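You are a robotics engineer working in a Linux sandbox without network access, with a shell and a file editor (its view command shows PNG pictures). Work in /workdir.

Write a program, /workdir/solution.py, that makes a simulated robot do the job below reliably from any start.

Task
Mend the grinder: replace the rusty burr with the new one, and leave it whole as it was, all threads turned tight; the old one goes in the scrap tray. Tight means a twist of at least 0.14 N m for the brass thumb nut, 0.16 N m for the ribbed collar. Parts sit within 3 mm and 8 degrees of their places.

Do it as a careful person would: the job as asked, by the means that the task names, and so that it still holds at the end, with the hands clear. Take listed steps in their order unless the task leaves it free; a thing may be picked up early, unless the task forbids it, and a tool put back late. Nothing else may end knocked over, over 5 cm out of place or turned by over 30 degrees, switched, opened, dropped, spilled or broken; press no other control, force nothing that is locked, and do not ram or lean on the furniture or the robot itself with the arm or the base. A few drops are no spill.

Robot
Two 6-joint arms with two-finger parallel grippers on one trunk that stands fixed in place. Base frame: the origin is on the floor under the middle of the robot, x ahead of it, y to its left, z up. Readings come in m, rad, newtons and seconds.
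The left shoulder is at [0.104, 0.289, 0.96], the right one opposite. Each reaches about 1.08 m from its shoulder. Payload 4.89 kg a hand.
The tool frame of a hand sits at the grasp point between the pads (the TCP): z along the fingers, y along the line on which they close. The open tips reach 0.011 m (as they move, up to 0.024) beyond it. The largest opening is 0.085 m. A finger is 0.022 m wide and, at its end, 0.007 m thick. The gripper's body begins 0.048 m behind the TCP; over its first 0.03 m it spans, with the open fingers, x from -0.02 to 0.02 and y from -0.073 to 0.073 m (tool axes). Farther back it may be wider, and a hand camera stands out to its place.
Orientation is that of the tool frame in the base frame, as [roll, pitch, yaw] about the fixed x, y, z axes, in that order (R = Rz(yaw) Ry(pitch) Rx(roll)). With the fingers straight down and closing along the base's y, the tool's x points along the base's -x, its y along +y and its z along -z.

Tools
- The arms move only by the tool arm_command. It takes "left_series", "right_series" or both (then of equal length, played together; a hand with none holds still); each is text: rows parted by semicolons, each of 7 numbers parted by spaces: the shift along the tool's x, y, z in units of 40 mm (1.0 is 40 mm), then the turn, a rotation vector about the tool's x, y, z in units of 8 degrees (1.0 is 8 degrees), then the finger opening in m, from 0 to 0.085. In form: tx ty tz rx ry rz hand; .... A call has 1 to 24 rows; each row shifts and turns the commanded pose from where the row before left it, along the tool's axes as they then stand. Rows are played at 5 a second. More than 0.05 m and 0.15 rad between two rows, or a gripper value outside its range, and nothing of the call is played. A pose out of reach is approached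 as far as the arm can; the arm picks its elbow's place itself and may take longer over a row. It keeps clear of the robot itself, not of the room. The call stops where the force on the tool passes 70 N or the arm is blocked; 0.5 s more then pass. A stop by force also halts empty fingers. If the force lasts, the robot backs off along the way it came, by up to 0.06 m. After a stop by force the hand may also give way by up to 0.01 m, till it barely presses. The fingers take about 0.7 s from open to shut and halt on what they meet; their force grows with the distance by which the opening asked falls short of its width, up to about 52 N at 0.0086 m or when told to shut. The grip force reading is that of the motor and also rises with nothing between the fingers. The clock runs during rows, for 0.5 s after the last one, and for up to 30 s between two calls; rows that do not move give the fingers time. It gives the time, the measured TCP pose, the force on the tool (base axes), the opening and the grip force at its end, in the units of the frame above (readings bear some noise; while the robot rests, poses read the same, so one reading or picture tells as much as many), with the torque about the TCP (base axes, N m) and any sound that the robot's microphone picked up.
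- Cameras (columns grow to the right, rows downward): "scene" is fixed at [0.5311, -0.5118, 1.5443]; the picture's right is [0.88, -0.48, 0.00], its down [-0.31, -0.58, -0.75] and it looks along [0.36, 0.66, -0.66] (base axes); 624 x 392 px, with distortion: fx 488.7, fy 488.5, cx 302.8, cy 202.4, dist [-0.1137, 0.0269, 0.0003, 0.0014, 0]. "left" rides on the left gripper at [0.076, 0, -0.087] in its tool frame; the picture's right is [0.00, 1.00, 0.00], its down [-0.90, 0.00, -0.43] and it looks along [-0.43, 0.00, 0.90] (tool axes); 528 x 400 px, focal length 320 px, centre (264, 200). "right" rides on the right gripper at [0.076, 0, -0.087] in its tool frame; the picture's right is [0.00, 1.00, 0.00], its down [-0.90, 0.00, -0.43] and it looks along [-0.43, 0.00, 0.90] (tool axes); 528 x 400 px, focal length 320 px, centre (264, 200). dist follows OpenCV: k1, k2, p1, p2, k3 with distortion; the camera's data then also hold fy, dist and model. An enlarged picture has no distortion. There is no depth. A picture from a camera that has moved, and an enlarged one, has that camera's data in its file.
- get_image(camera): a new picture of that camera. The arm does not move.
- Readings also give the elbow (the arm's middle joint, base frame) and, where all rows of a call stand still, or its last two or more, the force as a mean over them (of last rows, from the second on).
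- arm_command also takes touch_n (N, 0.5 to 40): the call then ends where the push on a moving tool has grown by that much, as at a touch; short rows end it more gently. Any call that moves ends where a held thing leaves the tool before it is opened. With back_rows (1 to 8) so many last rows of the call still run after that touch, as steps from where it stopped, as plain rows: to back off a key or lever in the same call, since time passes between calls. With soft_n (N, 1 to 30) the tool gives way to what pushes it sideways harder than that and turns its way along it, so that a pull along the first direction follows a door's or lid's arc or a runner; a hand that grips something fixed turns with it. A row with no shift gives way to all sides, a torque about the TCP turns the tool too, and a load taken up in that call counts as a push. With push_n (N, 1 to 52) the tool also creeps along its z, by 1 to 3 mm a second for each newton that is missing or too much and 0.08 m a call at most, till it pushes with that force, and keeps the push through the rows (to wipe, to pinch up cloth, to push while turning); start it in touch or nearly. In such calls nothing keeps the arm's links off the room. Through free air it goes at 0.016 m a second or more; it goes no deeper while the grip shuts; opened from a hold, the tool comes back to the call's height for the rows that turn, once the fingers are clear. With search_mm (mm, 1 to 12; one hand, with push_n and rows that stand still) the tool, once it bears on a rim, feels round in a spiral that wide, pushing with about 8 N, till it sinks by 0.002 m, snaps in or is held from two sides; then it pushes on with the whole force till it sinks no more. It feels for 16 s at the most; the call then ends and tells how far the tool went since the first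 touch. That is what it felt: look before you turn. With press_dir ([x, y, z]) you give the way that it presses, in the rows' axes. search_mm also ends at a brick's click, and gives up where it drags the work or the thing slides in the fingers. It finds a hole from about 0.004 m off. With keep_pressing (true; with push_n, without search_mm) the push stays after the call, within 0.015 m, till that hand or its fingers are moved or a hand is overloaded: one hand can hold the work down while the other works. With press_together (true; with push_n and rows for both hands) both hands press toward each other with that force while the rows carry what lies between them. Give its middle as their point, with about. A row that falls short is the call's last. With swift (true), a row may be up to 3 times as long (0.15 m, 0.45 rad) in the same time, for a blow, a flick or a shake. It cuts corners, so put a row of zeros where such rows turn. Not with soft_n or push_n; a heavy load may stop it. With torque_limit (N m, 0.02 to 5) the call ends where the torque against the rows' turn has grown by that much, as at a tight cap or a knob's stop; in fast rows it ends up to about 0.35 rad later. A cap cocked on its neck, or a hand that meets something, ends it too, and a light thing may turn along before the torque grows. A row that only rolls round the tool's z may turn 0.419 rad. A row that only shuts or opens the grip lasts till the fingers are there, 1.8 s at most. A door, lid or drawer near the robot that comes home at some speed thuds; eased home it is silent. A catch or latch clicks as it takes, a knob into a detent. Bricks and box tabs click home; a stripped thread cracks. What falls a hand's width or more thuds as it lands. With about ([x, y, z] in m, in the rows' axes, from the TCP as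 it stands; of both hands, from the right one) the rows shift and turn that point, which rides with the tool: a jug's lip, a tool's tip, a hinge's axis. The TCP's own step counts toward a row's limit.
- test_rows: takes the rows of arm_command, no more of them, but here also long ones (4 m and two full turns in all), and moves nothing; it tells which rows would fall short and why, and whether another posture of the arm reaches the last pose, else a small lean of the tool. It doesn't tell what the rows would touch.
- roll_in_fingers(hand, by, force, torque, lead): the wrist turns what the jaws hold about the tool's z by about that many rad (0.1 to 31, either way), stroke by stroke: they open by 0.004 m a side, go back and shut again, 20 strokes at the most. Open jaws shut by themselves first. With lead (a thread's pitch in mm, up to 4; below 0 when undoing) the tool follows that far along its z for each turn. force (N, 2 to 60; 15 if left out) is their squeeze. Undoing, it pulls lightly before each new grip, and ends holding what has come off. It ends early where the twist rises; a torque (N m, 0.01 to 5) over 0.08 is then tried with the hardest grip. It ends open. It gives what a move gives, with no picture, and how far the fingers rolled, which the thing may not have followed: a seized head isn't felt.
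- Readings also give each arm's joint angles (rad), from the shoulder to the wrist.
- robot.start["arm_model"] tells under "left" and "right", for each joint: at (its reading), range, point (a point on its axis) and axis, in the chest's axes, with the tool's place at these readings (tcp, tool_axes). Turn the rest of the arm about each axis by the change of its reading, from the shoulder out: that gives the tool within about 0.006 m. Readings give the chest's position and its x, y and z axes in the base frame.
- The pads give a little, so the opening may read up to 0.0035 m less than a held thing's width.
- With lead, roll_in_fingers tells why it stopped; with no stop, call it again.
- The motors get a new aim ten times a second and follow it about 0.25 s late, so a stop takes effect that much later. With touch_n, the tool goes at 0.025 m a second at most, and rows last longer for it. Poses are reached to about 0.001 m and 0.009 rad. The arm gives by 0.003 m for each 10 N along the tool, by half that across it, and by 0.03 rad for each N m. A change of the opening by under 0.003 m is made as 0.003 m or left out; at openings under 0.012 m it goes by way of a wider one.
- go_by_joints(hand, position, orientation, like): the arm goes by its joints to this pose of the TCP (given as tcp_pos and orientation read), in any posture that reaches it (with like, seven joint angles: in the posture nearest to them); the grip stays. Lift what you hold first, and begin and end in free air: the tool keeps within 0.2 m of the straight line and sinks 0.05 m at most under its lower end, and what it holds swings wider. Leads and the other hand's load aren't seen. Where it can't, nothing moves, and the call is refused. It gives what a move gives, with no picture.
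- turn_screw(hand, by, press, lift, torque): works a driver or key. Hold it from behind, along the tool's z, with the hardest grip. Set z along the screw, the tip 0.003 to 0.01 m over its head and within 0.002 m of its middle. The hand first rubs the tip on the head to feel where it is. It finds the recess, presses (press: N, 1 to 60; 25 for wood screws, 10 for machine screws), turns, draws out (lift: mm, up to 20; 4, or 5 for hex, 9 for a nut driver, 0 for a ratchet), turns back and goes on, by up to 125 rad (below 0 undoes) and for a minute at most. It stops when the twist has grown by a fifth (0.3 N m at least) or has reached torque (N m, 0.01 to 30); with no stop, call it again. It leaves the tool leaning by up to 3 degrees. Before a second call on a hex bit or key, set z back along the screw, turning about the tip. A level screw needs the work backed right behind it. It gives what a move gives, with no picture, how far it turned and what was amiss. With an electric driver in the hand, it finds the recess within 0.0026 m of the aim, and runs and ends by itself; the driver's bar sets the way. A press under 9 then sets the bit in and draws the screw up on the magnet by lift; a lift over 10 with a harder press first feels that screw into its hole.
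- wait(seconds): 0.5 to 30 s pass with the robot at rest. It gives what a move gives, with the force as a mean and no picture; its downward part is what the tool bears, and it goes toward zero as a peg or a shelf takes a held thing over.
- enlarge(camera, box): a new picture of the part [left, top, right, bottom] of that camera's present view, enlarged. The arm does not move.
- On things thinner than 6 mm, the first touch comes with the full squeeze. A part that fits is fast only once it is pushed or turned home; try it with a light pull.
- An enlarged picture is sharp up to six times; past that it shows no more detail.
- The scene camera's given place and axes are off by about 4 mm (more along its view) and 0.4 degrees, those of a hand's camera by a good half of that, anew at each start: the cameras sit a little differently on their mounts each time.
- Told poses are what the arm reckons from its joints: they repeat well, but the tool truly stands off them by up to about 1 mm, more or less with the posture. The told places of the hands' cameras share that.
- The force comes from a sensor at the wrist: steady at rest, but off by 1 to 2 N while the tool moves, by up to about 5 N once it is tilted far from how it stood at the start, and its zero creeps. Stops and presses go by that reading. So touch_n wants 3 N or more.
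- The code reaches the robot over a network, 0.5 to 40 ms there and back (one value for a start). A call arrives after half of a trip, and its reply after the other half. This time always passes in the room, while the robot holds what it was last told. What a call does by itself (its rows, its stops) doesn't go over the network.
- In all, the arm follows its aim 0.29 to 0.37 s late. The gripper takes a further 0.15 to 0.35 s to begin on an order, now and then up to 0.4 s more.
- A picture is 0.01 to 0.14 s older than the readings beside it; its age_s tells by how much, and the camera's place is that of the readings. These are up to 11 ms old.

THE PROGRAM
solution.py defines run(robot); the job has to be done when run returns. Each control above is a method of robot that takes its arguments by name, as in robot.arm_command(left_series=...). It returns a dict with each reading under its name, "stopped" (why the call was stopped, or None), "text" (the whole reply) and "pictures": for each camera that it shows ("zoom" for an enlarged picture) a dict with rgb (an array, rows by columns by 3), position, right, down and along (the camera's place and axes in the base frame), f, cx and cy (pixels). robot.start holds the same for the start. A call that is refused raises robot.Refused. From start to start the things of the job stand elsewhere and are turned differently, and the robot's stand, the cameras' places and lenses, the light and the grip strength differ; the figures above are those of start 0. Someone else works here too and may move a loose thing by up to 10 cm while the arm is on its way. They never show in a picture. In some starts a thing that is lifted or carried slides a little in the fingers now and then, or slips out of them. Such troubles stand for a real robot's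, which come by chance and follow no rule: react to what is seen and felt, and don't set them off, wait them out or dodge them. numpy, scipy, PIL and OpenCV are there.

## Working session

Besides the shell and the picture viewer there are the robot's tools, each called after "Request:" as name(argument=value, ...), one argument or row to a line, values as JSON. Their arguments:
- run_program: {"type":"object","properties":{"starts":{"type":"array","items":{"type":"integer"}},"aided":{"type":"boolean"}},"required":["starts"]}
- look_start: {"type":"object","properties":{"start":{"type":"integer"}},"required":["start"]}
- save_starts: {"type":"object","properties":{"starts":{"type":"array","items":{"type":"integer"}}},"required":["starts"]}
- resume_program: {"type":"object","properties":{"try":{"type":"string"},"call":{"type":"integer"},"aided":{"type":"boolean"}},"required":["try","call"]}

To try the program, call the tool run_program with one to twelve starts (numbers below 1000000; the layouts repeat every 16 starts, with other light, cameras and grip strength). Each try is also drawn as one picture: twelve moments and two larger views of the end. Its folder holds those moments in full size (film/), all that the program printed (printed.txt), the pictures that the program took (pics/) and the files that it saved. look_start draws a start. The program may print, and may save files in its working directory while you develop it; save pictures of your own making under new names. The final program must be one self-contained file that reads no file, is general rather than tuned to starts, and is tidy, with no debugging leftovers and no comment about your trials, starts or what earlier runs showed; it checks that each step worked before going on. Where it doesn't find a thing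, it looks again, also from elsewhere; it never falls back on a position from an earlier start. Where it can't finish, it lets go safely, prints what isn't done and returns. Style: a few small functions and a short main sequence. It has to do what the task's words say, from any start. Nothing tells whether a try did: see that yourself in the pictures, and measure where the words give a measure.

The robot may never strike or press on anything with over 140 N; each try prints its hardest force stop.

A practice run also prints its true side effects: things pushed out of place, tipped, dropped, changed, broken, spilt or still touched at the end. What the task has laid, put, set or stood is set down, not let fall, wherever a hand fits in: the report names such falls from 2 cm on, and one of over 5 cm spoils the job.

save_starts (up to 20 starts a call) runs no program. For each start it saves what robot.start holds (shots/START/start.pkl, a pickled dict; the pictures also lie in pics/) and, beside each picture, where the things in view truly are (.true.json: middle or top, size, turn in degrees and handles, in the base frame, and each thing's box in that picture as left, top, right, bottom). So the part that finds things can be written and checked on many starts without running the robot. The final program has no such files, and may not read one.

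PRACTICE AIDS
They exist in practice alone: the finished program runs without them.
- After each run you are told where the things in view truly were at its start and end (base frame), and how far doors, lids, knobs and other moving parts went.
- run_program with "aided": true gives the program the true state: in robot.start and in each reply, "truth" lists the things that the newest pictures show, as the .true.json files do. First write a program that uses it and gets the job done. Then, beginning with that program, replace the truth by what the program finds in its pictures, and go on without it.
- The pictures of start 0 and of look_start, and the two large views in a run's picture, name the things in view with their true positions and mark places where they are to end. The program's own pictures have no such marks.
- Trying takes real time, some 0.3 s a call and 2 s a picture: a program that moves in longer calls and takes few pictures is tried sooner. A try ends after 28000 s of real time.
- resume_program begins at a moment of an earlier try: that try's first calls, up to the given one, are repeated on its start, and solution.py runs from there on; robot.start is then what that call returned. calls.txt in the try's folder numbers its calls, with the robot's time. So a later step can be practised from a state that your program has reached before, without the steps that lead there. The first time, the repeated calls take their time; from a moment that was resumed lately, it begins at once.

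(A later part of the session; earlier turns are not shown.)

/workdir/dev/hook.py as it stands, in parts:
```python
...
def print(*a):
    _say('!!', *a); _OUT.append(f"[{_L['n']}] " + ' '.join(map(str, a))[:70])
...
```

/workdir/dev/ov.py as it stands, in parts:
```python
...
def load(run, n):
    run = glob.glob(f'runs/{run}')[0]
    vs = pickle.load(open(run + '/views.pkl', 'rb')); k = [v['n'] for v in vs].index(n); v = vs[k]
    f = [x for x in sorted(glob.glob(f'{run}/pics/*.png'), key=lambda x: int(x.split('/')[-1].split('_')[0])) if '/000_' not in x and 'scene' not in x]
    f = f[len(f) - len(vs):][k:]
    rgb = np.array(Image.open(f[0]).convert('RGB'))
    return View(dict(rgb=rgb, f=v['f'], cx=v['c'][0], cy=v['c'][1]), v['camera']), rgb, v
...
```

```bash
cd /workdir; sed -n 158,175p runs/040_start5/calls.txt | tr '\n' ';'; echo; grep -n -B1 -A3 "forearm" runs/040_start5/log.txt | cut -c1-200 | head -14; ls runs/040_start5 runs/040_start5/film | tr '\n' ' '; grep -E "DROP" runs/040_start[1468]/log.txt | cut -c6-120; python3 dev/t24.py 040_start5 $(python3 - <<'EOF'
import pickle, numpy as np
vs = pickle.load(open('/workdir/runs/040_start5/views.pkl','rb'))
print(*[v['n'] for v in vs if 'tumbled' in v and v['n'] in (127, 280, 282, 342)])
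EOF
)
```

```text
158 307.6 s arm_command;159 311.4 s arm_command;160 314.0 s arm_command;161 315.6 s arm_command;162 322.0 s arm_command;163 323.0 s arm_command;164 323.0 s get_image;165 328.9 s arm_command;166 331.6 s arm_command;167 333.2 s arm_command;168 338.7 s arm_command;169 339.7 s arm_command;170 339.7 s get_image;171 345.8 s arm_command;172 348.0 s arm_command;173 349.1 s arm_command;174 350.8 s arm_command;175 352.0 s arm_command;
55-[157 306s]   took collar tilt 9 op 0.0575 ff 37.8
56:[160 314s]   STOP stopped in row 7 (left hand): the arm was blocked (forearm on something outside); the commanded pose is now the measured one
57:[160 314s] !! stopped in row 7 (left hand): the arm was blocked (forearm on something outside); the commanded pose is now the measured one
58-[160 314s] RECOVER holding collar [0.7394, 0.4195, 0.8409] ff 37.6
59:[166 332s]   STOP stopped in row 7 (left hand): the arm was blocked (forearm on something outside); the commanded pose is now the measured one
60:[166 332s] !! stopped in row 7 (left hand): the arm was blocked (forearm on something outside); the commanded pose is now the measured one
61-[174 351s]   lower gap -0.5 F [-3.2, -2.0, -1.4]
62-[180 360s]     tumbled 0.015 collar [588.25 374.38 759.46] tilt 2 axis 168 share 0.74
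63-[181 360s] located collar [588.47 374.42 777.58] sl 0.2 share 0.79 vs expected [-2.18  2.95 -5.66] err [-0.53  0.42  0.58] yaw -132.6 true 77.0 tilt 0  G -120.6
runs/040_start5: calls.txt film film.png log.txt pics printed.txt solution.py views.pkl  runs/040_start5/film: 00_0s.png 01_24s.png 02_49s.png 03_73s.png 04_195s.png 05_243s.png 06_287s.png 07_359s.png 08_544s.png 09_717s.png 10_892s.png 11_1080s.png 040_start1/log.txt:[98 241s] INJECTED DROP ring burr [0.7117, 0.0319, 0.836]
040_start4/log.txt:[30 34s] INJECTED DROP lid [0.8783, 0.0768, 0.9792]
040_start4/log.txt:[73 85s] INJECTED DROP hopper [0.8198, 0.0224, 0.9992]
040_start4/log.txt:[208 589s] INJECTED DROP thumb nut [0.7802, -0.0662, 0.9473]
040_start4/log.txt:[278 846s] INJECTED DROP collar [0.8799, 0.0761, 0.9198]
040_start4/log.txt:[314 980s] INJECTED DROP hopper [0.8986, 0.0678, 1.0004]
040_start6/log.txt:[32 38s] INJECTED DROP lid [0.6348, 0.1635, 0.9925]
040_start6/log.txt:[81 207s] INJECTED DROP collar [0.7277, 0.2379, 0.9146]
040_start6/log.txt:[126 282s] INJECTED DROP ring burr [0.9286, 0.3385, 0.9542]
040_start6/log.txt:[175 547s] INJECTED DROP rusty burr [0.728, 0.2391, 0.9053]
040_start6/log.txt:[243 632s] INJECTED DROP new burr [0.7069, 0.1922, 0.956]
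040_start8/log.txt:[54 66s] INJECTED DROP hopper [0.8324, 0.0819, 0.8609]
040_start8/log.txt:[114 250s] INJECTED DROP collar [0.7578, 0.4149, 0.9658]
040_start8/log.txt:[275 675s] INJECTED DROP thumb nut [0.878, 0.2766, 0.9495]
040_start8/log.txt:[364 976s] INJECTED DROP ring burr [0.9113, 0.1769, 0.9257]
040_start8/log.txt:[461 1213s] INJECTED DROP lid [0.7496, 0.2168, 0.9651]
040_start5 127 collar 0.015 90 
040_start5 280 rusty burr 0.1 180 #1 sc 2.94 sh 0.53 tilt 65 c 1.00 | #5 sc 2.24 sh 0.57 tilt 68 c 1.00 | #2 sc 2.93 sh 0.29 tilt 24 c 0.83
040_start5 282 rusty burr 0.015 180 #0 sc 2.81 sh 0.38 tilt 23 c 0.88 | #5 sc 2.28 sh 0.43 tilt 65 c 0.91 | #3 sc 2.34 sh 0.37 tilt 4 c 0.79
040_start5 342 rusty burr 0.015 180 
```

View /workdir/dev/o.png

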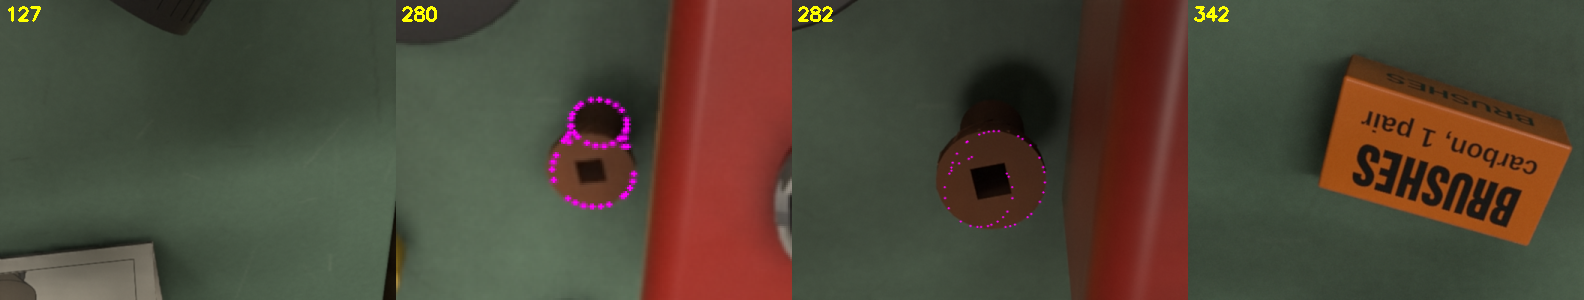

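```bash
cd /workdir; wc -l dev/main.py; sed -n 1,420p dev/main.py
```

```text
1188 dev/main.py
"""Mends the coffee grinder: strips it to its shaft, swaps the burr and builds it up again.

Poses are 4x4 matrices in the base frame. A part's pose lies in the middle of its top face.
"""
import itertools
from dataclasses import dataclass
from functools import partial

import cv2
import numpy as np
from numpy.linalg import inv, norm
from scipy.spatial.transform import Rotation

TABLE = 0.74            # height of the bench top
BODY_TOP = 0.098        # the grinder's housing, over the bench
STUD_TOP = 0.136        # the tip of its shaft, over the bench
TRAY_FLOOR = 0.004
TRAY_SIZE = np.array([0.130, 0.104])
WOOD = (0.335, -0.06, -0.275)   # the tint of the side table, against that of the green bench
WIDE_OPEN = 0.085
FAR = 1.02              # from a shoulder: a part that lies farther off is fetched by the other hand
TRIES, SEARCHES = 10, 3     # for one step
ASKEW, TOPPLED, UPSIDE_DOWN = 0.15, 0.7, 2.3    # slants of a part from which it counts as such


class Mishap(Exception):
    """A step went wrong, and may be tried again."""


class Lost(Mishap):
    """A thing was not found, wherever it was looked for."""


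# ---------------------------------------------------------------- geometry

def frame(shift=(0, 0, 0), turn=(0, 0, 0)):
    pose = np.eye(4)
    pose[:3, :3], pose[:3, 3] = Rotation.from_rotvec(turn).as_matrix(), shift
    return pose


def upright(place, yaw=0.0):
    return frame(place, (0, 0, yaw))


def downward(yaw, tilt):
    """The tool with its fingers down and its camera behind them, leaning toward yaw by tilt."""
    return frame(turn=(0, 0, yaw)) @ frame(turn=(0, np.pi - tilt, 0))


def raised(pose, by):
    return frame((0, 0, by)) @ pose


def apply(pose, points):
    return points @ pose[:3, :3].T + pose[:3, 3]


def heading(pose):
    return np.arctan2(-pose[0, 1], pose[1, 1])


def slant(pose):
    return np.arccos(np.clip(pose[2, 2], -1, 1))


def wrap(angle):
    return (angle + np.pi) % (2 * np.pi) - np.pi


def circle(radius, centre=(0, 0, 0), count=60):
    """Outlines are arrays of short strokes, each a pair of points."""
    angles = np.arange(count)[:, None] * 2 * np.pi / count + [0, 0.001]
    return centre + radius * np.stack([np.cos(angles), np.sin(angles), 0 * angles], -1)


def line(start, end, count=10):
    shares = np.linspace(0, 1, count)[:, None, None] + [[0], [0.001]]
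    return start + shares * np.subtract(end, start)


def repeated(outline, times):
    return np.vstack([apply(upright((0, 0, 0), 2 * np.pi * k / times), outline) for k in range(times)])


# ---------------------------------------------------------------- the things

@dataclass(eq=False)
class Part:
    name: str
    outline: np.ndarray         # the round edges of its top face
    others: np.ndarray          # the edges of its foot and of its lugs
    profile: np.ndarray         # radius and height of its side, from the top face down
    seat: float                 # its top face over the bench, when fitted
    width: float = 0.0          # between the pads
    depth: float = 0.0          # of the fingertips under its top face
    aside: float = 0.0          # of the grip from its axis
    ways: int = 1               # in how many turned positions it may be fitted
    key: np.ndarray = None      # the edges that show how it is turned
    tumbles: tuple = (0, 20, 40, 90, 160, 180)      # the slants at which it may come to lie, in degrees
    brown: bool = False
    pitch: float = 0.0          # of its thread
    travel: float = 0.0         # from the thread's start to its seat
    twist: float = 0.0          # what counts as tight, N m
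    tight: bool = False
    measured: bool = False      # whether seat is as the camera saw it before the part came off
    fallen: bool = False
    pose: np.ndarray = None
    span: float = 0.0           # between the pads, in the hold planned for it
    tilt: float = 0.0           # at which it is to be set down

    def __post_init__(self):
        self.radius, self.height = abs(self.profile).max(0)
        self.middle = np.array([0, 0, -self.height / 2])
        self.size = np.hypot(self.radius, self.height / 2)
        self.flip = frame(2 * self.middle, (0, np.pi, 0))

    def opening(self):
        return self.span + (0.014 if self.fallen else 0.022)

    def resting(self, place, yaw, tilt=0.0):
        """Its pose as it rests on place, tipped toward yaw by tilt."""
        lift = ((self.profile - self.middle[1:]) @ (np.sin(tilt), -np.cos(tilt))).max()
        return raised(upright(place, yaw), lift) @ frame(turn=(0, tilt, 0)) @ frame(-self.middle)

    def ground(self, pose):
        """The place on which it rests at this pose."""
        return apply(pose, self.middle) - apply(self.resting((0, 0, 0), 0, slant(pose)), self.middle)

    def silhouette(self, eye):
        """The edges that show from a point in the part's frame, evenly thinned out."""
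        x, y, z = eye
        strokes = [self.outline, self.others]
        for (r0, z0), (r1, z1) in zip(self.profile, self.profile[1:]):
            grazing = (r0 - (z - z0) * (r1 - r0) / (z0 - z1)) / max(np.hypot(x, y), 1e-6)
            for turn in np.arccos(grazing) * np.array([1, -1]) if abs(grazing) < 1 else ():
                side = line((r0, 0, z0), (r1, 0, z1), int(18 * (z0 - z1) / self.radius) + 2)
                strokes.append(apply(upright((0, 0, 0), np.arctan2(y, x) + turn), side))
        strokes = np.vstack(strokes)
        rays = strokes[:, :1] + np.linspace(0.003, 2 * self.size, 16)[:, None] * eye / norm(eye)
        solid = np.interp(-rays[..., 2], -self.profile[:, 1], self.profile[:, 0], left=0, right=0)
        strokes = strokes[np.all(norm(rays[..., :2], axis=2) > solid - 0.0005, axis=1)]
        cells = np.round(strokes[:, 0] @ np.linalg.svd([eye])[2][1:].T * 15 / self.size)
        return strokes[np.unique(cells, axis=0, return_index=True)[1]]


def shape(top, foot, *profile):
    """A round part's edges and profile, from radii and depths in mm."""
    profile = np.array(profile) * (0.001, -0.001)
    return [np.vstack([circle(0.001 * radius, (0, 0, level), 60 if radius > 5 else 30) for radius in radii])
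            for radii, level in ((top, 0), (foot, profile[-1, 1]))] + [profile]


def make_parts():
    """The bare neck, the stack on it from the bottom up, and the new burr."""
    hole = repeated(line((0.00442, -0.0035, 0), (0.00442, 0.0035, 0)), 4)
    corners = [(0.0208, -0.004, -0.011), (0.024, -0.004, -0.011), (0.024, 0.004, -0.011), (0.0208, 0.004, -0.011)]
    lug = np.vstack([line(a, b, 5) for a, b in zip(corners, corners[1:])])
    cone = shape([8.8], [13.5], (8.8, 0), (8.8, 13), (13.2, 25), (13.5, 30))
    burr = dict(seat=0.125, width=0.017, depth=0.013, ways=4, key=hole, tumbles=(0, 20, 40, 65, 85, 101))
    neck = Part('neck', *shape([23.6, 21.8], [25], (25, 0), (25, 11)), 0.1088)
    nut = Part('thumb nut', *shape([10.5, 3.3], [10.5, 4.4], (10.5, 0), (10.5, 14)), 0.139,
               width=0.0205, depth=0.012, ways=4, brown=True, pitch=0.001, travel=0.0064, twist=0.14)
    ring = Part('ring burr', *shape([20.4, 15.3], [20.4, 15.3], (20.4, 0), (20.4, 25)), 0.120,
                width=0.039, depth=0.008, ways=2, key=lug)
    ring.others = np.vstack([ring.others, repeated(lug, 2), repeated(lug - (0, 0, 0.007), 2)])
    collar = Part('collar', *shape([28.7, 22.3], [28.7, 25.9], (28.7, 0), (28.7, 37)), 0.1364,
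                  width=0.056, depth=0.022, ways=4, pitch=0.002, travel=0.005, twist=0.16)
    collar.outline[60:] -= (0, 0, 0.0014)       # its bore is chamfered
    hopper = Part('hopper', *shape([41.8, 38.8], [20.5], (41.8, 0), (41.8, 30), (21, 56), (20.5, 70)), 0.194,
                  width=0.005, depth=0.025, aside=0.040, brown=True, tumbles=(0, 20, 40, 63, 160, 180))
    lid = Part('lid', *shape([42.9], [42.9], (42.9, 0), (42.9, 8.5)), 0.1955,
               width=0.023, depth=-0.003, tumbles=(0, 12, 25, 40))
    return neck, Part('rusty burr', *cone, brown=True, **burr), nut, ring, collar, hopper, lid, Part('new burr', *cone, **burr)


HOUSING = np.array([0.115, 0.150])
BUTTON = (0, -0.048, BODY_TOP)      # in the grinder's frame, which lies on its axis, at the bench
FINGERTIPS = np.vstack([line(np.multiply(a, (1, side, 1)), np.multiply(b, (1, side, 1)))
                        for side in (1, -1) for a, b in (
                            ((0.0097, 0.0445, 0.0092), (0.0097, 0.048, 0.0092)),
                            ((-0.006, 0.0427, 0.011), (0.007, 0.0427, 0.011)),
                            ((-0.011, 0.0427, 0.004), (-0.011, 0.0427, -0.008)),
                            ((0.011, 0.0491, 0.007), (0.011, 0.0491, 0.001)))])
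OVERLOOKS = ((-0.1, -0.05, 0, 0.2), (0.04, 0, 0, 0), (-0.03, -0.2, 0.3, 0.2), (0, 0.12, -0.6, 0.2))
TURNS = (0, 0.6, -0.6, 1.2, -1.2)       # by which a part may be turned as it is put aside
BITES = (0.002, 0.004, 0.006)           # how far the fingertips may overlap the end of a toppled part
RIGHTING = 1.25         # a part that is turned by this much settles on its next face
LEANS = np.arange(-10, 11) * 0.09       # the tilts of the tool at which a part may be gripped
WRIST = np.array([0, 0, -0.242])
CAMERA = frame((0.076, 0, -0.087), (0, -0.4438, 0)) @ frame(turn=(0, 0, np.pi / 2))


# ---------------------------------------------------------------- pictures

def sample(image, pixels):
    pixels = pixels.astype(np.float32) - 0.5
    return cv2.remap(image, pixels[..., 0], pixels[..., 1], cv2.INTER_LINEAR, borderValue=(np.nan,) * 3)


def edge_field(image, blur):
    """Per pixel, the direction across an edge as a doubled angle; near zero where there is none."""
    down, right = np.nan_to_num(np.gradient(cv2.GaussianBlur(image, (0, 0), blur), axis=(0, 1)))
    field = ((right + 1j * down) ** 2).sum(2) / ((right ** 2 + down ** 2).sum(2) + (1.6 / blur) ** 2)
    return np.dstack([field.real, field.imag]).astype(np.float32)


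def unshaded(colours):
    """Colours in which shadows and gleams count for little."""
    logs = np.log(colours + 8)
    return 40 * (logs - 0.7 * logs.mean(-1, keepdims=True))


def crossing(strokes):
    """What edge_field holds where an edge runs along these flat strokes."""
    along = (strokes[..., 1, :2] - strokes[..., 0, :2]) @ [1, 1j]
    doubled = -(along / abs(along)) ** 2
    return np.stack([doubled.real, doubled.imag], -1)


def match(field, strokes):
    """Per pixel of an edge_field, how well flat strokes laid round it (in pixels) agree with the edges."""
    half = int(abs(strokes[..., :2]).max()) + 2
    kernel = np.zeros((2 * half + 1, 2 * half + 1, 2), np.float32)
    columns, rows = np.round(strokes[:, 0, :2].T).astype(int) + half
    np.add.at(kernel, (rows, columns), crossing(strokes) / len(strokes))
    return sum(cv2.filter2D(field[..., k], -1, kernel[..., k], borderType=cv2.BORDER_CONSTANT) for k in (0, 1))


def summits(score, least):
    return (score == cv2.dilate(score, np.ones((9, 9)))) & (score > least)


class View:
    """A picture, with the pose of the camera that took it."""

    def __init__(self, picture, camera):
        self.camera, self.focal = camera, picture['f']
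        self.centre = np.array([picture['cx'], picture['cy']])
        self.rgb = cv2.GaussianBlur(picture['rgb'].astype(np.float32), (0, 0), 1.0)

    def pixel(self, points):
        seen = apply(inv(self.camera), points)
        return self.centre + self.focal * seen[..., :2] / seen[..., 2:]

    def scale(self, pose):
        """Pixels per metre at this pose."""
        return self.focal / norm(pose[:3, 3] - self.camera[:3, 3])

    def grid(self, centre, half, cell):
        """A level grid of points round centre, and their colours."""
        steps = np.arange(-round(half / cell), round(half / cell) + 1) * cell
        points = centre + np.stack(np.broadcast_arrays(steps[None], steps[:, None], 0), -1)
        return points, sample(self.rgb, self.pixel(points))

    def search(self, outline, centre, spread):
        """The likely places of a level, round outline within spread of centre, the best first."""
        cell = np.clip(spread / 40, 0.0003, 0.0008)
        points, colours = self.grid(centre, spread + abs(outline[..., :2]).max() + 4 * cell, cell)
        score = match(edge_field(colours, 0.8), outline / cell)
        peaks = summits(score, 0.3)
        return points[peaks][np.argsort(-score[peaks])[:30]]

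    def rummage(self, part, guess, spread):
        """Scores and poses of a part within spread of guess, the best first."""
        place, eye, cell = part.ground(guess), self.camera[:3, 3], max(part.size / 20, spread / 200)
        centre = place + (0, 0, part.radius)
        points, colours = self.grid(centre, spread + 1.2 * part.size, cell)
        field, found = edge_field(2 * unshaded(colours), 0.9), []

        def agreement(pose):
            rays = apply(pose, part.silhouette(apply(inv(pose), eye))) - eye
            return match(field, (eye - centre + rays * (centre - eye)[2] / rays[..., 2:]) / cell) * len(rays) ** 0.3

        for tilt, side in itertools.product(np.radians(part.tumbles), (0, np.pi)):
            yaws = heading(guess) + side + np.linspace(-1.5, 1.5, int(15 * np.sin(tilt)) + 1)
            poses = [part.resting(place, yaw, tilt) for yaw in yaws]
            scores = np.array([agreement(pose) for pose in poses])
            found += [(scores[:, i, j].max(), frame(points[i, j] - centre) @ poses[scores[:, i, j].argmax()])
                      for i, j in np.argwhere(summits(scores.max(0), 0.7))]
        return sorted(found, key=lambda option: -option[0])

    def sweep(self, outline, pose, spans):
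        """The best of a grid of poses: so far each way along and about the axes of this one."""
        step, lever = 0.0006, norm(outline, axis=2).max()
        counts = 2 * np.ceil(np.multiply(spans, [1, 1, 1, lever, lever, lever]) / step).astype(int) + 1
        grid = np.array(list(itertools.product(*(np.linspace(-s, s, n) for s, n in zip(spans, counts)))))
        turned = np.einsum('gij,nkj->gnki', Rotation.from_rotvec(grid[:, 3:]).as_matrix(), outline)
        strokes = self.pixel(apply(pose, turned + grid[:, None, None, :3]))
        field = edge_field(self.rgb, max(0.5, 0.4 * step * self.scale(pose)))
        score = np.nan_to_num(sample(field, strokes[:, :, 0]) * crossing(strokes)).sum(2).mean(1)
        return pose @ frame(*np.split(grid[score.argmax()], 2))

    def edges(self, strokes, reach):
        """For each stroke: the nearest strong edge within reach (pixels), its normal and its contrast."""
        pixels = self.pixel(strokes)
        along = pixels[:, 1] - pixels[:, 0]
        along /= norm(along, axis=1, keepdims=True)
        normal, steps = along[:, ::-1] * [1, -1], np.arange(-int(reach) - 3, int(reach) + 4)
        across = pixels[:, :1] + normal[:, None] * steps[:, None]
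        profile = sum(sample(self.rgb, across + k * along[:, None]) for k in (-2, 0, 2)) / 3
        slope = np.nan_to_num(norm(profile[:, 2:] - profile[:, :-2], axis=2))
        left, middle, right, steps = slope[:, :-2], slope[:, 1:-1], slope[:, 2:], steps[2:-2]
        peaks = middle * (middle >= np.maximum(left, right))
        best = np.arange(len(strokes)), (peaks * np.exp(-0.5 * (steps / reach) ** 2)).argmax(1)
        between = 0.5 * (left - right)[best] / np.minimum((left + right - 2 * middle)[best], -1e-6)
        return pixels[:, 0] + normal * (steps[best[1]] + between.clip(-1, 1))[:, None], normal, peaks[best]

    def fit(self, outline, pose, slack, within=0.001):
        """Snaps an outline to the edges, with this slack along and about its axes.

        Gives the pose and the share of the outline that lies on an edge.
        """
        change, scale, stiffness = np.zeros(6), self.scale(pose), np.maximum(slack, 1e-5) ** -2.0

        def misses(change):
            placed = apply(pose @ frame(*np.split(change, 2)), outline[:, 0])
            return ((self.pixel(placed) - found) * normal).sum(1) / scale

        for reach in within * np.array([1, 0.7, 0.5]):
            found, normal, contrast = self.edges(apply(pose @ frame(*np.split(change, 2)), outline), reach * scale)
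            for width in reach / np.array([2, 3, 4]):
                miss = misses(change)
                slopes = np.array([misses(change + nudge) - miss for nudge in 1e-5 * np.eye(6)]) / 1e-5
                weights = (np.minimum(contrast / 5, 1) / (1 + (miss / width) ** 2) / 0.0003) ** 2
                change -= np.linalg.solve(slopes * weights @ slopes.T + np.diag(stiffness),
                                          slopes @ (weights * miss) + stiffness * change)
        near = max(0.0002, 0.5 / scale, 0.005 * np.ptp(outline[..., 0]))
        return pose @ frame(*np.split(change, 2)), np.mean((abs(misses(change)) < near) & (contrast > 2))

    def shows(self, part, guess):
        """The pose of the part if it is about at guess, else None."""
        starts = [guess] + [upright(place, heading(guess)) for rise in (0, -0.002, 0.002)
                            for place in self.search(part.outline, raised(guess, rise)[:3, 3], 0.01)[:1]]
        fits = [self.fit(part.outline, start, (0.005, 0.005, 0.005, 0.05, 0.05, 0)) for start in starts]
        pose, share = next(fit for fit in fits if fit[1] > max(share for _, share in fits) - 0.03)
        if part.key is not None:
            x, y, _ = apply(inv(pose), self.camera[:3, 3])
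            pose = self.sweep(part.key, pose @ upright((0, 0, 0), np.arctan2(y, x)), (0, 0, 0, 0, 0, np.pi / part.ways))
            pose, share = self.fit(np.vstack([part.outline, part.key]), pose, (0.005, 0.005, 0.005, 0.05, 0.05, 0.1))
        face = apply(pose, 0.95 * part.outline[None, :60, 0])
        red, _, blue = np.median(np.nan_to_num(sample(self.rgb, self.pixel(face)))[0], axis=0)
        near = norm((pose - guess)[:3, 3]) < 0.015
        return pose if near and share > 0.6 and (red > 1.4 * blue) == part.brown else None

    def snap(self, part, pose):
        """As fit, for the whole of a part that lies anyhow."""
        for within in np.maximum(part.size / np.array([8, 16, 64]), 0.001):
            outline = part.silhouette(apply(inv(pose), self.camera[:3, 3]))
            pose, share = self.fit(outline, pose, (0.005, 0.005, 0.005, 0.1, 0.1, 0.05), within)
        return pose, share

    def is_reversed(self, part, pose, doubt):
        """Whether a part that seems to be at pose fits the picture better end for end."""
        return self.snap(part, pose @ part.flip)[1] > self.snap(part, pose)[1] + doubt

    def contrast(self, part, pose):
        """The share of the part's contour at this pose that has its colour inside and another one outside."""
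        middle, outline = self.pixel(apply(pose, part.middle)), part.silhouette(apply(inv(pose), self.camera[:3, 3]))
        rays = self.pixel(apply(pose, outline[:, 0])) - middle
        sectors = np.round(np.arctan2(*rays.T) * 12 / np.pi) % 24
        rim = np.array([max(rays[sectors == sector], key=norm) for sector in np.unique(sectors)])
        inner, outer = sample(self.rgb, middle + np.multiply.outer((0.85, 1.15), rim))
        red, _, blue = np.median(np.nan_to_num(inner), axis=0)
        coloured = red > 1.4 * blue if part.brown else red < 2.2 * blue
        return coloured * np.mean(norm(unshaded(inner) - unshaded(outer), axis=1) > 3)

    def tumbled(self, part, guess, spread, may_be):
        """The pose of the part if it lies anyhow within spread of guess and where it may be, else None."""
        starts = ((score, pose) for score, pose in self.rummage(part, guess, spread) if may_be(pose))
        fits = [(score, *self.snap(part, pose)) for score, pose in itertools.islice(starts, 30)]
        least = 0.5 if spread > 0.05 else 0.57
        fits = [(score * share, pose) for score, pose, share in fits
                if share > least and may_be(pose) and share + 0.5 * self.contrast(part, pose) > 0.9]
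        if not fits:
            return None
        _, pose = max(fits, key=lambda fit: fit[0])
        if slant(pose @ part.flip) < np.radians(part.tumbles[-1] + 10) and self.is_reversed(part, pose, 0.1):
            pose = pose @ part.flip
        ray, above = pose[:3, 3] - self.camera[:3, 3], part.ground(pose)[2] - TABLE
        return frame(-ray * above / ray[2]) @ pose if above < 0.015 else pose


def find_grinder(picture):
    """Roughly where the grinder stands: the largest red patch in a picture of the scene camera."""
    red, green, blue = np.moveaxis(cv2.GaussianBlur(picture['rgb'].astype(np.float32), (0, 0), 1.0), 2, 0)
    mask = cv2.morphologyEx(np.uint8(red > 2 * np.maximum(green, blue) + 8), cv2.MORPH_OPEN, np.ones((3, 3)))
    count, _, stats, middles = cv2.connectedComponentsWithStats(mask)
    if count < 2 or stats[1:, cv2.CC_STAT_AREA].max() < 400:
        return None
    lens = np.array([[picture['f'], 0, picture['cx']], [0, picture.get('fy', picture['f']), picture['cy']], [0, 0, 1]])
    middle = middles[1 + stats[1:, cv2.CC_STAT_AREA].argmax()]
    x, y = cv2.undistortPoints(middle[None, None], lens, picture.get('dist')).ravel()
    ray = x * picture['right'] + y * picture['down'] + picture['along']
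    place = picture['position'] + ray * (TABLE + 0.7 * BODY_TOP - picture['position'][2]) / ray[2]
    return upright((*place[:2], TABLE), -np.pi / 2)


def find_heading(view, grinder):
    """The grinder's pose, turned to fit the straight edges of its red housing and the place of its button."""
    def redness(colours):
        return (colours[..., 0] - colours[..., 1]) / (colours[..., 0] + colours[..., 1] + 30)

    _, colours = view.grid(grinder[:3, 3] + (0, 0, BODY_TOP), 0.11, 0.001)
    down, right = np.nan_to_num(np.gradient(cv2.GaussianBlur(redness(colours), (0, 0), 2.0)))
    slope = (right + 1j * down)[np.hypot(right, down) > 0.02]
    yaws = np.radians(np.arange(0, 90, 0.2))
    votes = np.exp(30 * (np.cos(4 * (np.angle(slope) - yaws[:, None])) - 1)) @ abs(slope) ** 2

    def button(pose):
        disc, ring = (np.nan_to_num(redness(sample(view.rgb, view.pixel(apply(pose, circle(radius, BUTTON)))))).mean()
                      for radius in (0.003, 0.013))
        return ring - disc + 0.05 * np.cos(heading(pose) - heading(grinder))

    return max((upright(grinder[:3, 3], yaws[votes.argmax()] + k * np.pi / 2) for k in range(4)), key=button)


def find_tray(view, centre):
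    """The pose of the scrap tray's floor: a yellow rectangle of the right size, seen whole."""
    points, colours = view.grid((*centre[:2], TABLE + 0.02), 0.5, 0.002)
```

```bash
cd /workdir; sed -n 420,820p dev/main.py
```

```text
    points, colours = view.grid((*centre[:2], TABLE + 0.02), 0.5, 0.002)
    red, green, blue = np.moveaxis(np.nan_to_num(colours), 2, 0)
    yellow = np.uint8((green > 2.2 * blue + 5) & (red > green) & (red < 1.7 * green))
    for contour in cv2.findContours(yellow, cv2.RETR_EXTERNAL, cv2.CHAIN_APPROX_SIMPLE)[0]:
        middle, sides, angle = cv2.minAreaRect(contour)
        if abs(0.002 * np.sort(sides)[::-1] - TRAY_SIZE).max() < 0.018:
            place = points[0, 0, :2] + 0.002 * np.array(middle)
            return upright((*place, TABLE + TRAY_FLOOR), np.radians(angle + 90 * (sides[1] > sides[0])))
    return None


def find_room(view, centre):
    """Places on the green bench and the wooden table beside it, each with how far it is bare round them."""
    points, colours = view.grid((*centre[:2], TABLE), 0.4, 0.002)
    tint = np.log(np.nan_to_num(colours) + 4)
    tint -= tint.mean(2, keepdims=True)
    tint -= np.median(tint[tint[..., 1] - tint[..., 0] > 0.08], axis=0)
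    room = np.zeros(tint.shape[:2])
    for shade, spread in ((0, 0.09), (WOOD, 0.05)):
        bare = np.pad(np.uint8(norm(tint - shade, axis=2) < spread), 1)
        for rim in cv2.findContours(bare, cv2.RETR_EXTERNAL, cv2.CHAIN_APPROX_SIMPLE)[0]:
            if cv2.contourArea(rim) > 6000:
                top = cv2.fillConvexPoly(0 * bare, cv2.convexHull(rim), 1)
                to_things, to_rim = (0.002 * cv2.distanceTransform(mask, cv2.DIST_L2, 5) for mask in (bare, top))
                room = np.maximum(room, np.minimum(to_things, to_rim - 0.018)[1:-1, 1:-1])
    return points[::5, ::5].reshape(-1, 3), room[::5, ::5].ravel()


# ---------------------------------------------------------------- the arm

def fingertip(opening):
    """How far the fingertips reach beyond the TCP."""
    return np.interp(opening, (0.02, 0.039, 0.056, 0.085), (0.024, 0.0215, 0.018, 0.011))


def hull(opening):
    """Points on the fingers, their links, the gripper's body, the camera and the wrist, in the tool frame."""
    half = opening / 2
    boxes = ((0, 0.011, half + 0.008, fingertip(opening)), (0, 0.018, half + 0.02, -0.015),
             (0, 0.02, half + 0.032, -0.03), (0, 0.04, 0.073, -0.06), (0.08, 0.03, 0.035, -0.06),
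             (0, 0.04, 0.04, -0.13), (0, 0.045, 0.045, -0.2))
    return np.array([(x + dx * i, dy * j, z) for x, dx, dy, z in boxes for i in (-1, 0, 1) for j in (-1, -0.5, 0.5, 1)])


class Hand:
    """One arm, with its gripper and its camera."""

    def __init__(self, robot, side):
        self.robot, self.side, self.mount = robot, side, CAMERA
        self.outward = 1 if side == 'left' else -1
        self.shoulder = np.array([0.06, 0.42 * self.outward, 0.96])
        self.opening, self.part, self.hold = WIDE_OPEN, None, None
        self.note(robot.start, True)

    def note(self, reply, aimless=False):
        self.reply = reply
        self.pose = frame(self.read('tcp_pos'), Rotation.from_euler('xyz', self.read('orientation')).as_rotvec())
        stop = reply['stopped'] or ('a pose is out of reach' if 'out of reach' in reply['text'] else '')
        if aimless or stop:
            self.aim = self.pose
        return stop

    def read(self, name):
        return self.reply[f'{self.side}_{name}']

    def bearing(self, pose):
        x, y, _ = pose[:3, 3] - self.shoulder
        return np.arctan2(y, x)

    def distance(self, pose):
        return norm((pose[:3, 3] - self.shoulder)[:2])

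    def posture(self, pose):
        """For the tool at pose: how far the arm is stretched, how the wrist leans outward, and its spin."""
        x, y, z = apply(pose, WRIST) - self.shoulder
        out = np.sqrt(max(0.0, x * x + y * y - 0.133 ** 2))
        tool = frame(turn=(0, 0, -np.arctan2(y, x) - self.outward * np.arctan2(0.133, out))) @ pose
        lean = np.arctan2(tool[0, 2], -tool[2, 2])
        link = np.array([np.cos(lean), 0, np.sin(lean)])
        return norm((out, 0, z) - 0.0997 * link), lean, np.arctan2(link @ tool[:3, 1], -link @ tool[:3, 0])

    def reaches(self, pose):
        stretch, lean, _ = self.posture(pose)
        return stretch < 0.812 and lean > -0.6

    def eased(self, pose):
        """The pose, leaning outward as far as it takes to reach it."""
        bearing, pose = self.bearing(pose), pose.copy()
        lean = frame(turn=0.03 * np.array([np.sin(bearing), -np.cos(bearing), 0]))[:3, :3]
        while not self.reaches(pose) and pose[2, 2] < -0.62:
            pose[:3, :3] = lean @ pose[:3, :3]
        return pose

    def way(self, goal, step):
        """Poses from the present aim straight to goal, at most step apart, with the wrist kept in its range."""
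        start, shift = self.aim, (goal - self.aim)[:3, 3]
        swing = np.cross(start[:3, 2], goal[:3, 2])
        swing /= np.sinc(np.arctan2(norm(swing), start[:3, 2] @ goal[:3, 2]) / np.pi)
        spin = self.posture(goal)[2] - self.posture(start)[2]
        spin += wrap(heading(inv(frame(turn=swing) @ start) @ goal) - spin)
        count = int(max(norm(shift) / step, np.hypot(norm(swing), spin) / min(0.14, 4 * step))) + 1
        return [frame(start[:3, 3] + shift * share, swing * share) @ frame(-start[:3, 3]) @ start
                @ frame(turn=(0, 0, spin * share)) for share in np.linspace(0, 1, count + 1)]

    def play(self, goal, step, rest=0, **options):
        """Goes straight to goal and rests for so many rows; gives why it was stopped, if it was."""
        poses, self.aim = self.way(goal, step) + [goal] * rest, goal
        moves = [inv(before) @ after for before, after in zip(poses, poses[1:])]
        rows = [(*move[:3, 3] / 0.04, *Rotation.from_matrix(move[:3, :3]).as_rotvec(degrees=True) / 8, self.opening)
                for move in moves]
        for first in range(0, len(rows), 24):
            series = '; '.join(' '.join(f'{value:.6f}' for value in row) for row in rows[first:first + 24])
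            stop = self.note(self.robot.arm_command(**{f'{self.side}_series': series}, **options))
            if stop:
                break
        if self.part and ('left the tool' in stop or self.read('opening') < self.part.span - 0.004):
            lost, self.part = self.part, None
            lost.fallen = True
            lost.pose = lost.resting((*(self.pose @ inv(self.hold))[:2, 3], TABLE), heading(lost.pose))
            raise Mishap(f'the {lost.name} slipped out of the fingers')
        return stop

    def move(self, goal, rest=0):
        stop = self.play(goal, 0.03 if self.part else 0.045, rest)
        if stop:
            raise Mishap(stop)

    def feel(self, goal, force=5):
        """Goes slowly to goal; tells whether it met something on the way."""
        return bool(self.play(goal, 0.005, touch_n=force))

    def press(self, force, **options):
        """Pushes straight down with this force."""
        self.play(self.aim, 0.01, 5, push_n=force, press_dir=list(-self.aim[2, :3]), **options)
        self.aim = self.pose

    def set_fingers(self, opening):
        self.opening = opening
        self.play(self.aim, 0.01)

    def roll(self, **how):
        stop = self.note(self.robot.roll_in_fingers(hand=self.side, **how), True)
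        return stop, abs(self.reply.get('fingers rolled', 0))

    def travel(self, goal, level):
        """Goes to goal by a way on which the TCP crosses the bench no lower than level."""
        if self.aim[2, 3] < level - 0.002:
            self.move(self.eased(raised(self.aim, level - self.aim[2, 3])))
        if goal[2, 3] < level - 0.002:
            self.move(self.eased(raised(goal, level - goal[2, 3])))
        self.move(self.eased(goal), rest=2)

    def look(self, pose=None, radius=None):
        """A picture; enlarged round pose, if one is given."""
        camera = self.pose @ self.mount
        if pose is None:
            return View(self.robot.get_image(camera=self.side)['pictures'][self.side], camera)
        whole = self.robot.start['pictures'][self.side]
        view, size = View(whole, camera), np.array(whole['rgb'].shape[1::-1]) / 2
        half = size * np.clip(radius * view.scale(pose) / size[1], 1 / 6, 0.9)
        middle = view.pixel(pose[:3, 3]).clip(half, 2 * size - half)
        box = [int(v) for v in (*(middle - half), *(middle + half))]
        return View(self.robot.enlarge(camera=self.side, box=box)['pictures']['zoom'], camera)

    def calibrate(self, view):
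        """Finds how the camera sits on its mount, from a view of the wide open fingers."""
        seen = view.sweep(FINGERTIPS, self.pose, (0.005, 0.005, 0.006, 0, 0, 0))
        seen, share = view.fit(FINGERTIPS, seen, (0.005, 0.005, 0.005, 0, 0, 0.004))
        if share > 0.6:
            self.mount = inv(seen) @ view.camera
            view.camera = self.pose @ self.mount
        return share > 0.6


# ---------------------------------------------------------------- the job

def hold_at(tips, tool, span):
    """The tool's pose in the frame of a part that it holds, from the place of the fingertips."""
    return frame(tips - fingertip(span) * tool[:3, 2]) @ tool


def holds_from_above(part, tilts):
    """The holds on a standing part, each with its cost."""
    part.span, part.tilt, holds = part.width, 0.0, []
    for yaw, tilt in itertools.product(np.arange(24) * np.pi / 12, tilts):
        tool, depth = downward(yaw, tilt), part.depth - 0.011 * abs(np.sin(tilt))
        holds.append((hold_at(tool[:3, 1] * part.aside - (0, 0, depth), tool, part.span), 2 * abs(tilt)))
    return holds


def holds_across(part, turn):
    """The holds across the upper end of a toppled part, which is to be turned so far toward upright."""
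    by_foot, holds = slant(part.pose) > UPSIDE_DOWN, []
    part.span, part.tilt = 2 * part.profile[-1, 0] if by_foot else part.width, max(0.0, slant(part.pose) - turn)
    for yaw, tilt, depth, beyond in itertools.product((0, np.pi), np.arange(48) * np.pi / 24, BITES, BITES):
        tool = downward(yaw, tilt)
        place = (0, 0, depth - part.height) if by_foot else tool[:3, 1] * part.aside - (0, 0, depth)
        holds.append((hold_at(place + beyond * tool[:3, 2], tool, part.span), -60 * (depth + beyond)))
    return holds


def holds_by_the_ends(part):
    """The holds by which a part that lies against something can be taken away from it."""
    part.span, part.tilt, holds = part.height, slant(part.pose), []
    for yaw, tilt in itertools.product((-np.pi / 2, np.pi / 2), LEANS):
        tool = frame(turn=(0, -np.pi / 2, 0)) @ downward(yaw, tilt)
        holds.append((hold_at(part.middle + 0.003 * tool[:3, 2], tool, part.span), 2 * abs(tilt)))
    return holds


def vantage(pose, distance, yaw, tilt=0.18, ray=0.25):
    """The tool's pose from which its camera sees pose at this distance, past whatever it holds."""
    return frame(pose[:3, 3]) @ downward(yaw, tilt) @ frame(-CAMERA[:3, 3] - distance * np.array([-ray, 0, 1]))


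class Job:
    """What is known of the bench, and the steps of the work."""

    def __init__(self, robot):
        *self.stack, self.new_burr = make_parts()
        self.robot, self.neck, self.parts = robot, self.stack[0], self.stack[1:] + [self.new_burr]
        self.hands = [Hand(robot, 'left'), Hand(robot, 'right')]        # the first does the work
        self.hand = self.grinder = self.tray = self.room = None
        self.blocked = []       # poses that the tool could not get to in this step

    # ---- where things are

    def seat_of(self, part):
        return raised(self.grinder, part.seat)

    def housing(self):
        return self.grinder @ frame((0, -0.0055, 0))

    def top(self):
        """The height of the grinder as far as it is built."""
        return TABLE + max(STUD_TOP, *(part.seat for part in self.stack))

    def rise(self, part, pose):
        """How far a part has to go up from pose to be clear of the grinder."""
        below = [other.seat for other in self.stack if other is not part]
        return max(0.01, TABLE + max(STUD_TOP, *below) + 0.008 + part.height - pose[2, 3])

    def is_on_axis(self, pose):
        return norm((pose - self.grinder)[:2, 3]) < 0.02 and pose[2, 3] > TABLE + BODY_TOP

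    def clearance(self, points, but):
        """The least distance from these points to the grinder, the tray and the parts, but for one."""
        blocks = [(self.housing(), HOUSING / 2 - 0.007, 0.008, TABLE + BODY_TOP),
                  (self.grinder @ frame(BUTTON), (0, 0), 0.008, TABLE + BODY_TOP + 0.006),
                  (self.grinder, (0, 0), self.neck.radius, TABLE + self.neck.seat),
                  (self.grinder, (0, 0), 0.004, TABLE + STUD_TOP)]
        blocks += [(upright(part.pose[:3, 3]), (0, 0), part.radius, part.pose[2, 3])
                   for part in self.parts if part.pose is not None and part is not but and part is not self.hand.part]
        if self.tray is not None:
            blocks.append((self.tray, TRAY_SIZE / 2, 0, TABLE + 0.022))
        return min(np.maximum(norm(np.maximum(abs(apply(inv(pose), points)[:, :2]) - half, 0), axis=1) - radius,
                              points[:, 2] - top).min() for pose, half, radius, top in blocks)

    def go(self, goal):
        """Takes the hand to goal, over the top of the grinder unless it is already near."""
        hand = self.hand
        below = 0.035 + (hand.part.height if hand.part else 0)
        near = norm((goal - hand.aim)[:2, 3]) < 0.06 and slant(inv(hand.aim) @ goal) < 0.7
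        hand.travel(goal, min(goal[2, 3], hand.aim[2, 3]) if near else self.top() + 0.015 + below)

    def overlook(self, number, *detail):
        """A view of the bench round the grinder, from one of several places."""
        ahead, aside, yaw, tilt = OVERLOOKS[number]
        self.go(vantage(upright(self.grinder[:3, 3] + (ahead, aside, 0)), 0.5, yaw, tilt, 0.13 + tilt))
        if not self.hand.part and self.hand.opening < WIDE_OPEN:
            self.hand.set_fingers(WIDE_OPEN)
        return self.hand.look(*detail)

    def take_over(self, hand):
        """Readies one hand, and moves the other out of its way."""
        if hand is not self.hand:
            idle = self.hands[hand is self.hands[0]]
            idle.travel(frame(idle.shoulder * (1, 1.6, 1) + (0.26, 0, 0.16)) @ downward(0, 0), 1.1)
            self.hand = hand
        if hand.mount is CAMERA and not any(hand.calibrate(self.overlook(k)) for k in range(len(OVERLOOKS))):
            raise Mishap('the camera does not show the fingers')

    def hand_for(self, pose):
        """Readies the working hand, or the other one if the pose lies far out on its side."""
        if not self.hand.part:
            self.take_over(min(self.hands, key=lambda hand: max(FAR, hand.distance(pose))))
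        return self.hand

    def survey(self):
        view = self.overlook(0)
        self.room, tray = find_room(view, self.grinder[:3, 3]), find_tray(view, self.grinder[:3, 3])
        self.tray = self.tray if tray is None else tray
        self.grinder = find_heading(view, self.grinder)
        for part in self.stack:
            part.pose = self.seat_of(part)

    def could_stand(self, part, place, view):
        """Whether a part may stand there: on the grinder if it is high up, else on the bench and in plain view."""
        if place[2] > TABLE + BODY_TOP:
            return part in self.stack or all(abs(apply(inv(self.housing()), place)[:2]) < HOUSING / 2)
        sightline = np.linspace(place + (0, 0, 0.02), view.camera[:3, 3], 30)
        red, green, blue = sample(view.rgb, view.pixel(circle(part.radius + 0.015, (*place[:2], TABLE))))[:, 0].T
        return np.mean((green > 1.08 * red) | (green > 1.3 * blue)) > 0.3 and self.clearance(sightline, part) > 0

    def could_lie(self, part, pose):
        """Whether a part may lie so: on the grinder, or on the bench and not where another part is."""
        *place, level = apply(inv(self.housing()), part.ground(pose))
        if all(np.abs(place) < HOUSING / 2):
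            return BODY_TOP - 0.015 < level < self.top() - TABLE + 0.015
        return abs(level) < 0.012 and all(norm((other.pose - pose @ frame(part.middle))[:2, 3]) > other.radius
                                          for other in self.parts if other is not part)

    def seek_standing(self, part, number):
        """Where the part seems to stand, as seen from one of the overlooks."""
        heights = [part.seat] if part in self.stack else [part.height]
        if part.pose is not None:
            heights += [height for height in (part.height, part.seat, BODY_TOP + part.height) if height not in heights]
        yaw = heading(self.grinder if part.pose is None else part.pose)
        for height in heights:
            hand = self.hand_for(self.grinder)
            view, centre = self.overlook(number), np.array([*self.grinder[:2, 3], TABLE + height])
            places = view.search(part.outline, centre, 0.45 if height < BODY_TOP else 0.16)
            guesses = [upright(place, yaw) for place in places if self.could_stand(part, place, view)][:3]
            yield from [hand.look(guess, 2 * part.radius).shows(part, guess) for guess in guesses]

    def seek_lying(self, part, turn):
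        """Where the part seems to lie: patch by patch on the grinder and the bench, from where it last was."""
        last = part.ground(part.pose)
        places = [self.grinder[:3, 3] + (0, 0, level) for level in (BODY_TOP, self.top() - TABLE - 0.015)]
        places += [(last[0] + x, last[1] + y, TABLE) for x, y in itertools.product((-0.18, 0, 0.18), repeat=2)]
        for place in sorted(places, key=lambda place: norm((place - last)[:2])):
            guess, hand = part.resting(place, 0), self.hand_for(self.grinder)
            pose = hand.eased(vantage(upright((*place[:2], TABLE)), 0.5, hand.bearing(guess) + turn))
            if hand.reaches(pose) and hand.posture(pose)[0] > 0.4:
                self.go(pose)
                yield hand.look(guess, 0.1 + part.size).tumbled(part, guess, 0.1, lambda pose: self.could_lie(part, pose))

    def sightings(self, part):
        """Where the part may be, as the whole bench is searched from one place after another."""
        yield part.pose
        for number, turn in enumerate((0, 0.8, -0.8, 0.4)):
            yield from self.seek_standing(part, number)
            if part.fallen or part.pose is not None and number == 3:
                yield from self.seek_lying(part, turn)

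    def approach(self, part, guess, turn):
        """Takes the camera as near to guess as is safe; tells whether it has a clear view."""
        hand = self.hand_for(guess)
        near, ray = (0.17 + hand.part.height / 2, 0.25 - 2 * hand.part.radius) if hand.part else (0.18, 0.25)
        for distance, more in itertools.product((near, 0.26, 0.36), (0, 0.5, -0.5, 1, -1, 1.6, -1.6)):
            pose = hand.eased(vantage(guess, distance, hand.bearing(guess) + turn + more, ray=ray))
            sightline = np.linspace(apply(pose, CAMERA[:3, 3]), guess[:3, 3], 12)[:-2]
            if hand.reaches(pose) and min(self.clearance(apply(pose, hull(hand.opening)), part) - 0.015,
                                          self.clearance(sightline, part) - 0.005) > 0:
                self.go(pose)
                return True
        return False

    def inspect(self, part, guess):
        """The exact pose of the part if the camera shows it about at guess, else None."""
        lying, axis = None, guess[:3, 2]
        if slant(guess) > ASKEW:
            view = self.hand.look(guess @ frame(part.middle), 1.2 * part.size + 0.015)
            lying = view.tumbled(part, guess, 0.015, lambda pose: pose[:3, 2] @ axis > 0.75 and self.could_lie(part, pose))
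            guess = guess if lying is None else lying
            if slant(guess) > TOPPLED:
                return lying
            guess = part.resting(part.ground(guess), heading(guess))
        view = self.hand.look(guess, 1.2 * part.radius + 0.008)
        pose = view.shows(part, guess)
        if pose is None:
            return lying if lying is not None and slant(lying) > ASKEW else None
        if part.fallen and not self.is_on_axis(pose) and view.is_reversed(part, pose, 0.015):
            return pose @ part.flip
        return pose

    def locate(self, part):
        """Finds a part exactly, and so the grinder if the part sits on it."""
        guesses = (guess for guess in self.sightings(part) if guess is not None)
        looks = (self.inspect(part, guess) for guess in guesses for turn in (0, 0.4) if self.approach(part, guess, turn))
        pose = next((pose for pose in looks if pose is not None), None)
        if pose is None:
            raise Lost(f'the {part.name} is nowhere to be seen')
        part.pose = pose if slant(pose) > 0.07 else upright(pose[:3, 3], heading(pose))
        if not part.measured and abs(pose[2, 3] - TABLE - part.seat) < 0.005:
            part.seat, part.measured = pose[2, 3] - TABLE, True
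        if self.is_seated(part):
            self.grinder = upright((*pose[:2, 3], TABLE), heading(self.grinder))
            self.stack = [other for other in self.stack if other is not part] + [part]
            for other in self.stack[:-1]:
                other.pose = self.seat_of(other)
        elif part in self.stack and not self.is_over_seat(part):
            self.stack.remove(part)

    def locate_neighbours(self, part):
        for other in self.parts:
            if other is not part and other not in self.stack and norm((other.pose - part.pose)[:2, 3]) < 0.2:
                self.locate(other)

    def is_seated(self, part):
        level = abs(part.pose[2, 3] - TABLE - part.seat) < 0.002 and slant(part.pose) < 0.07
```

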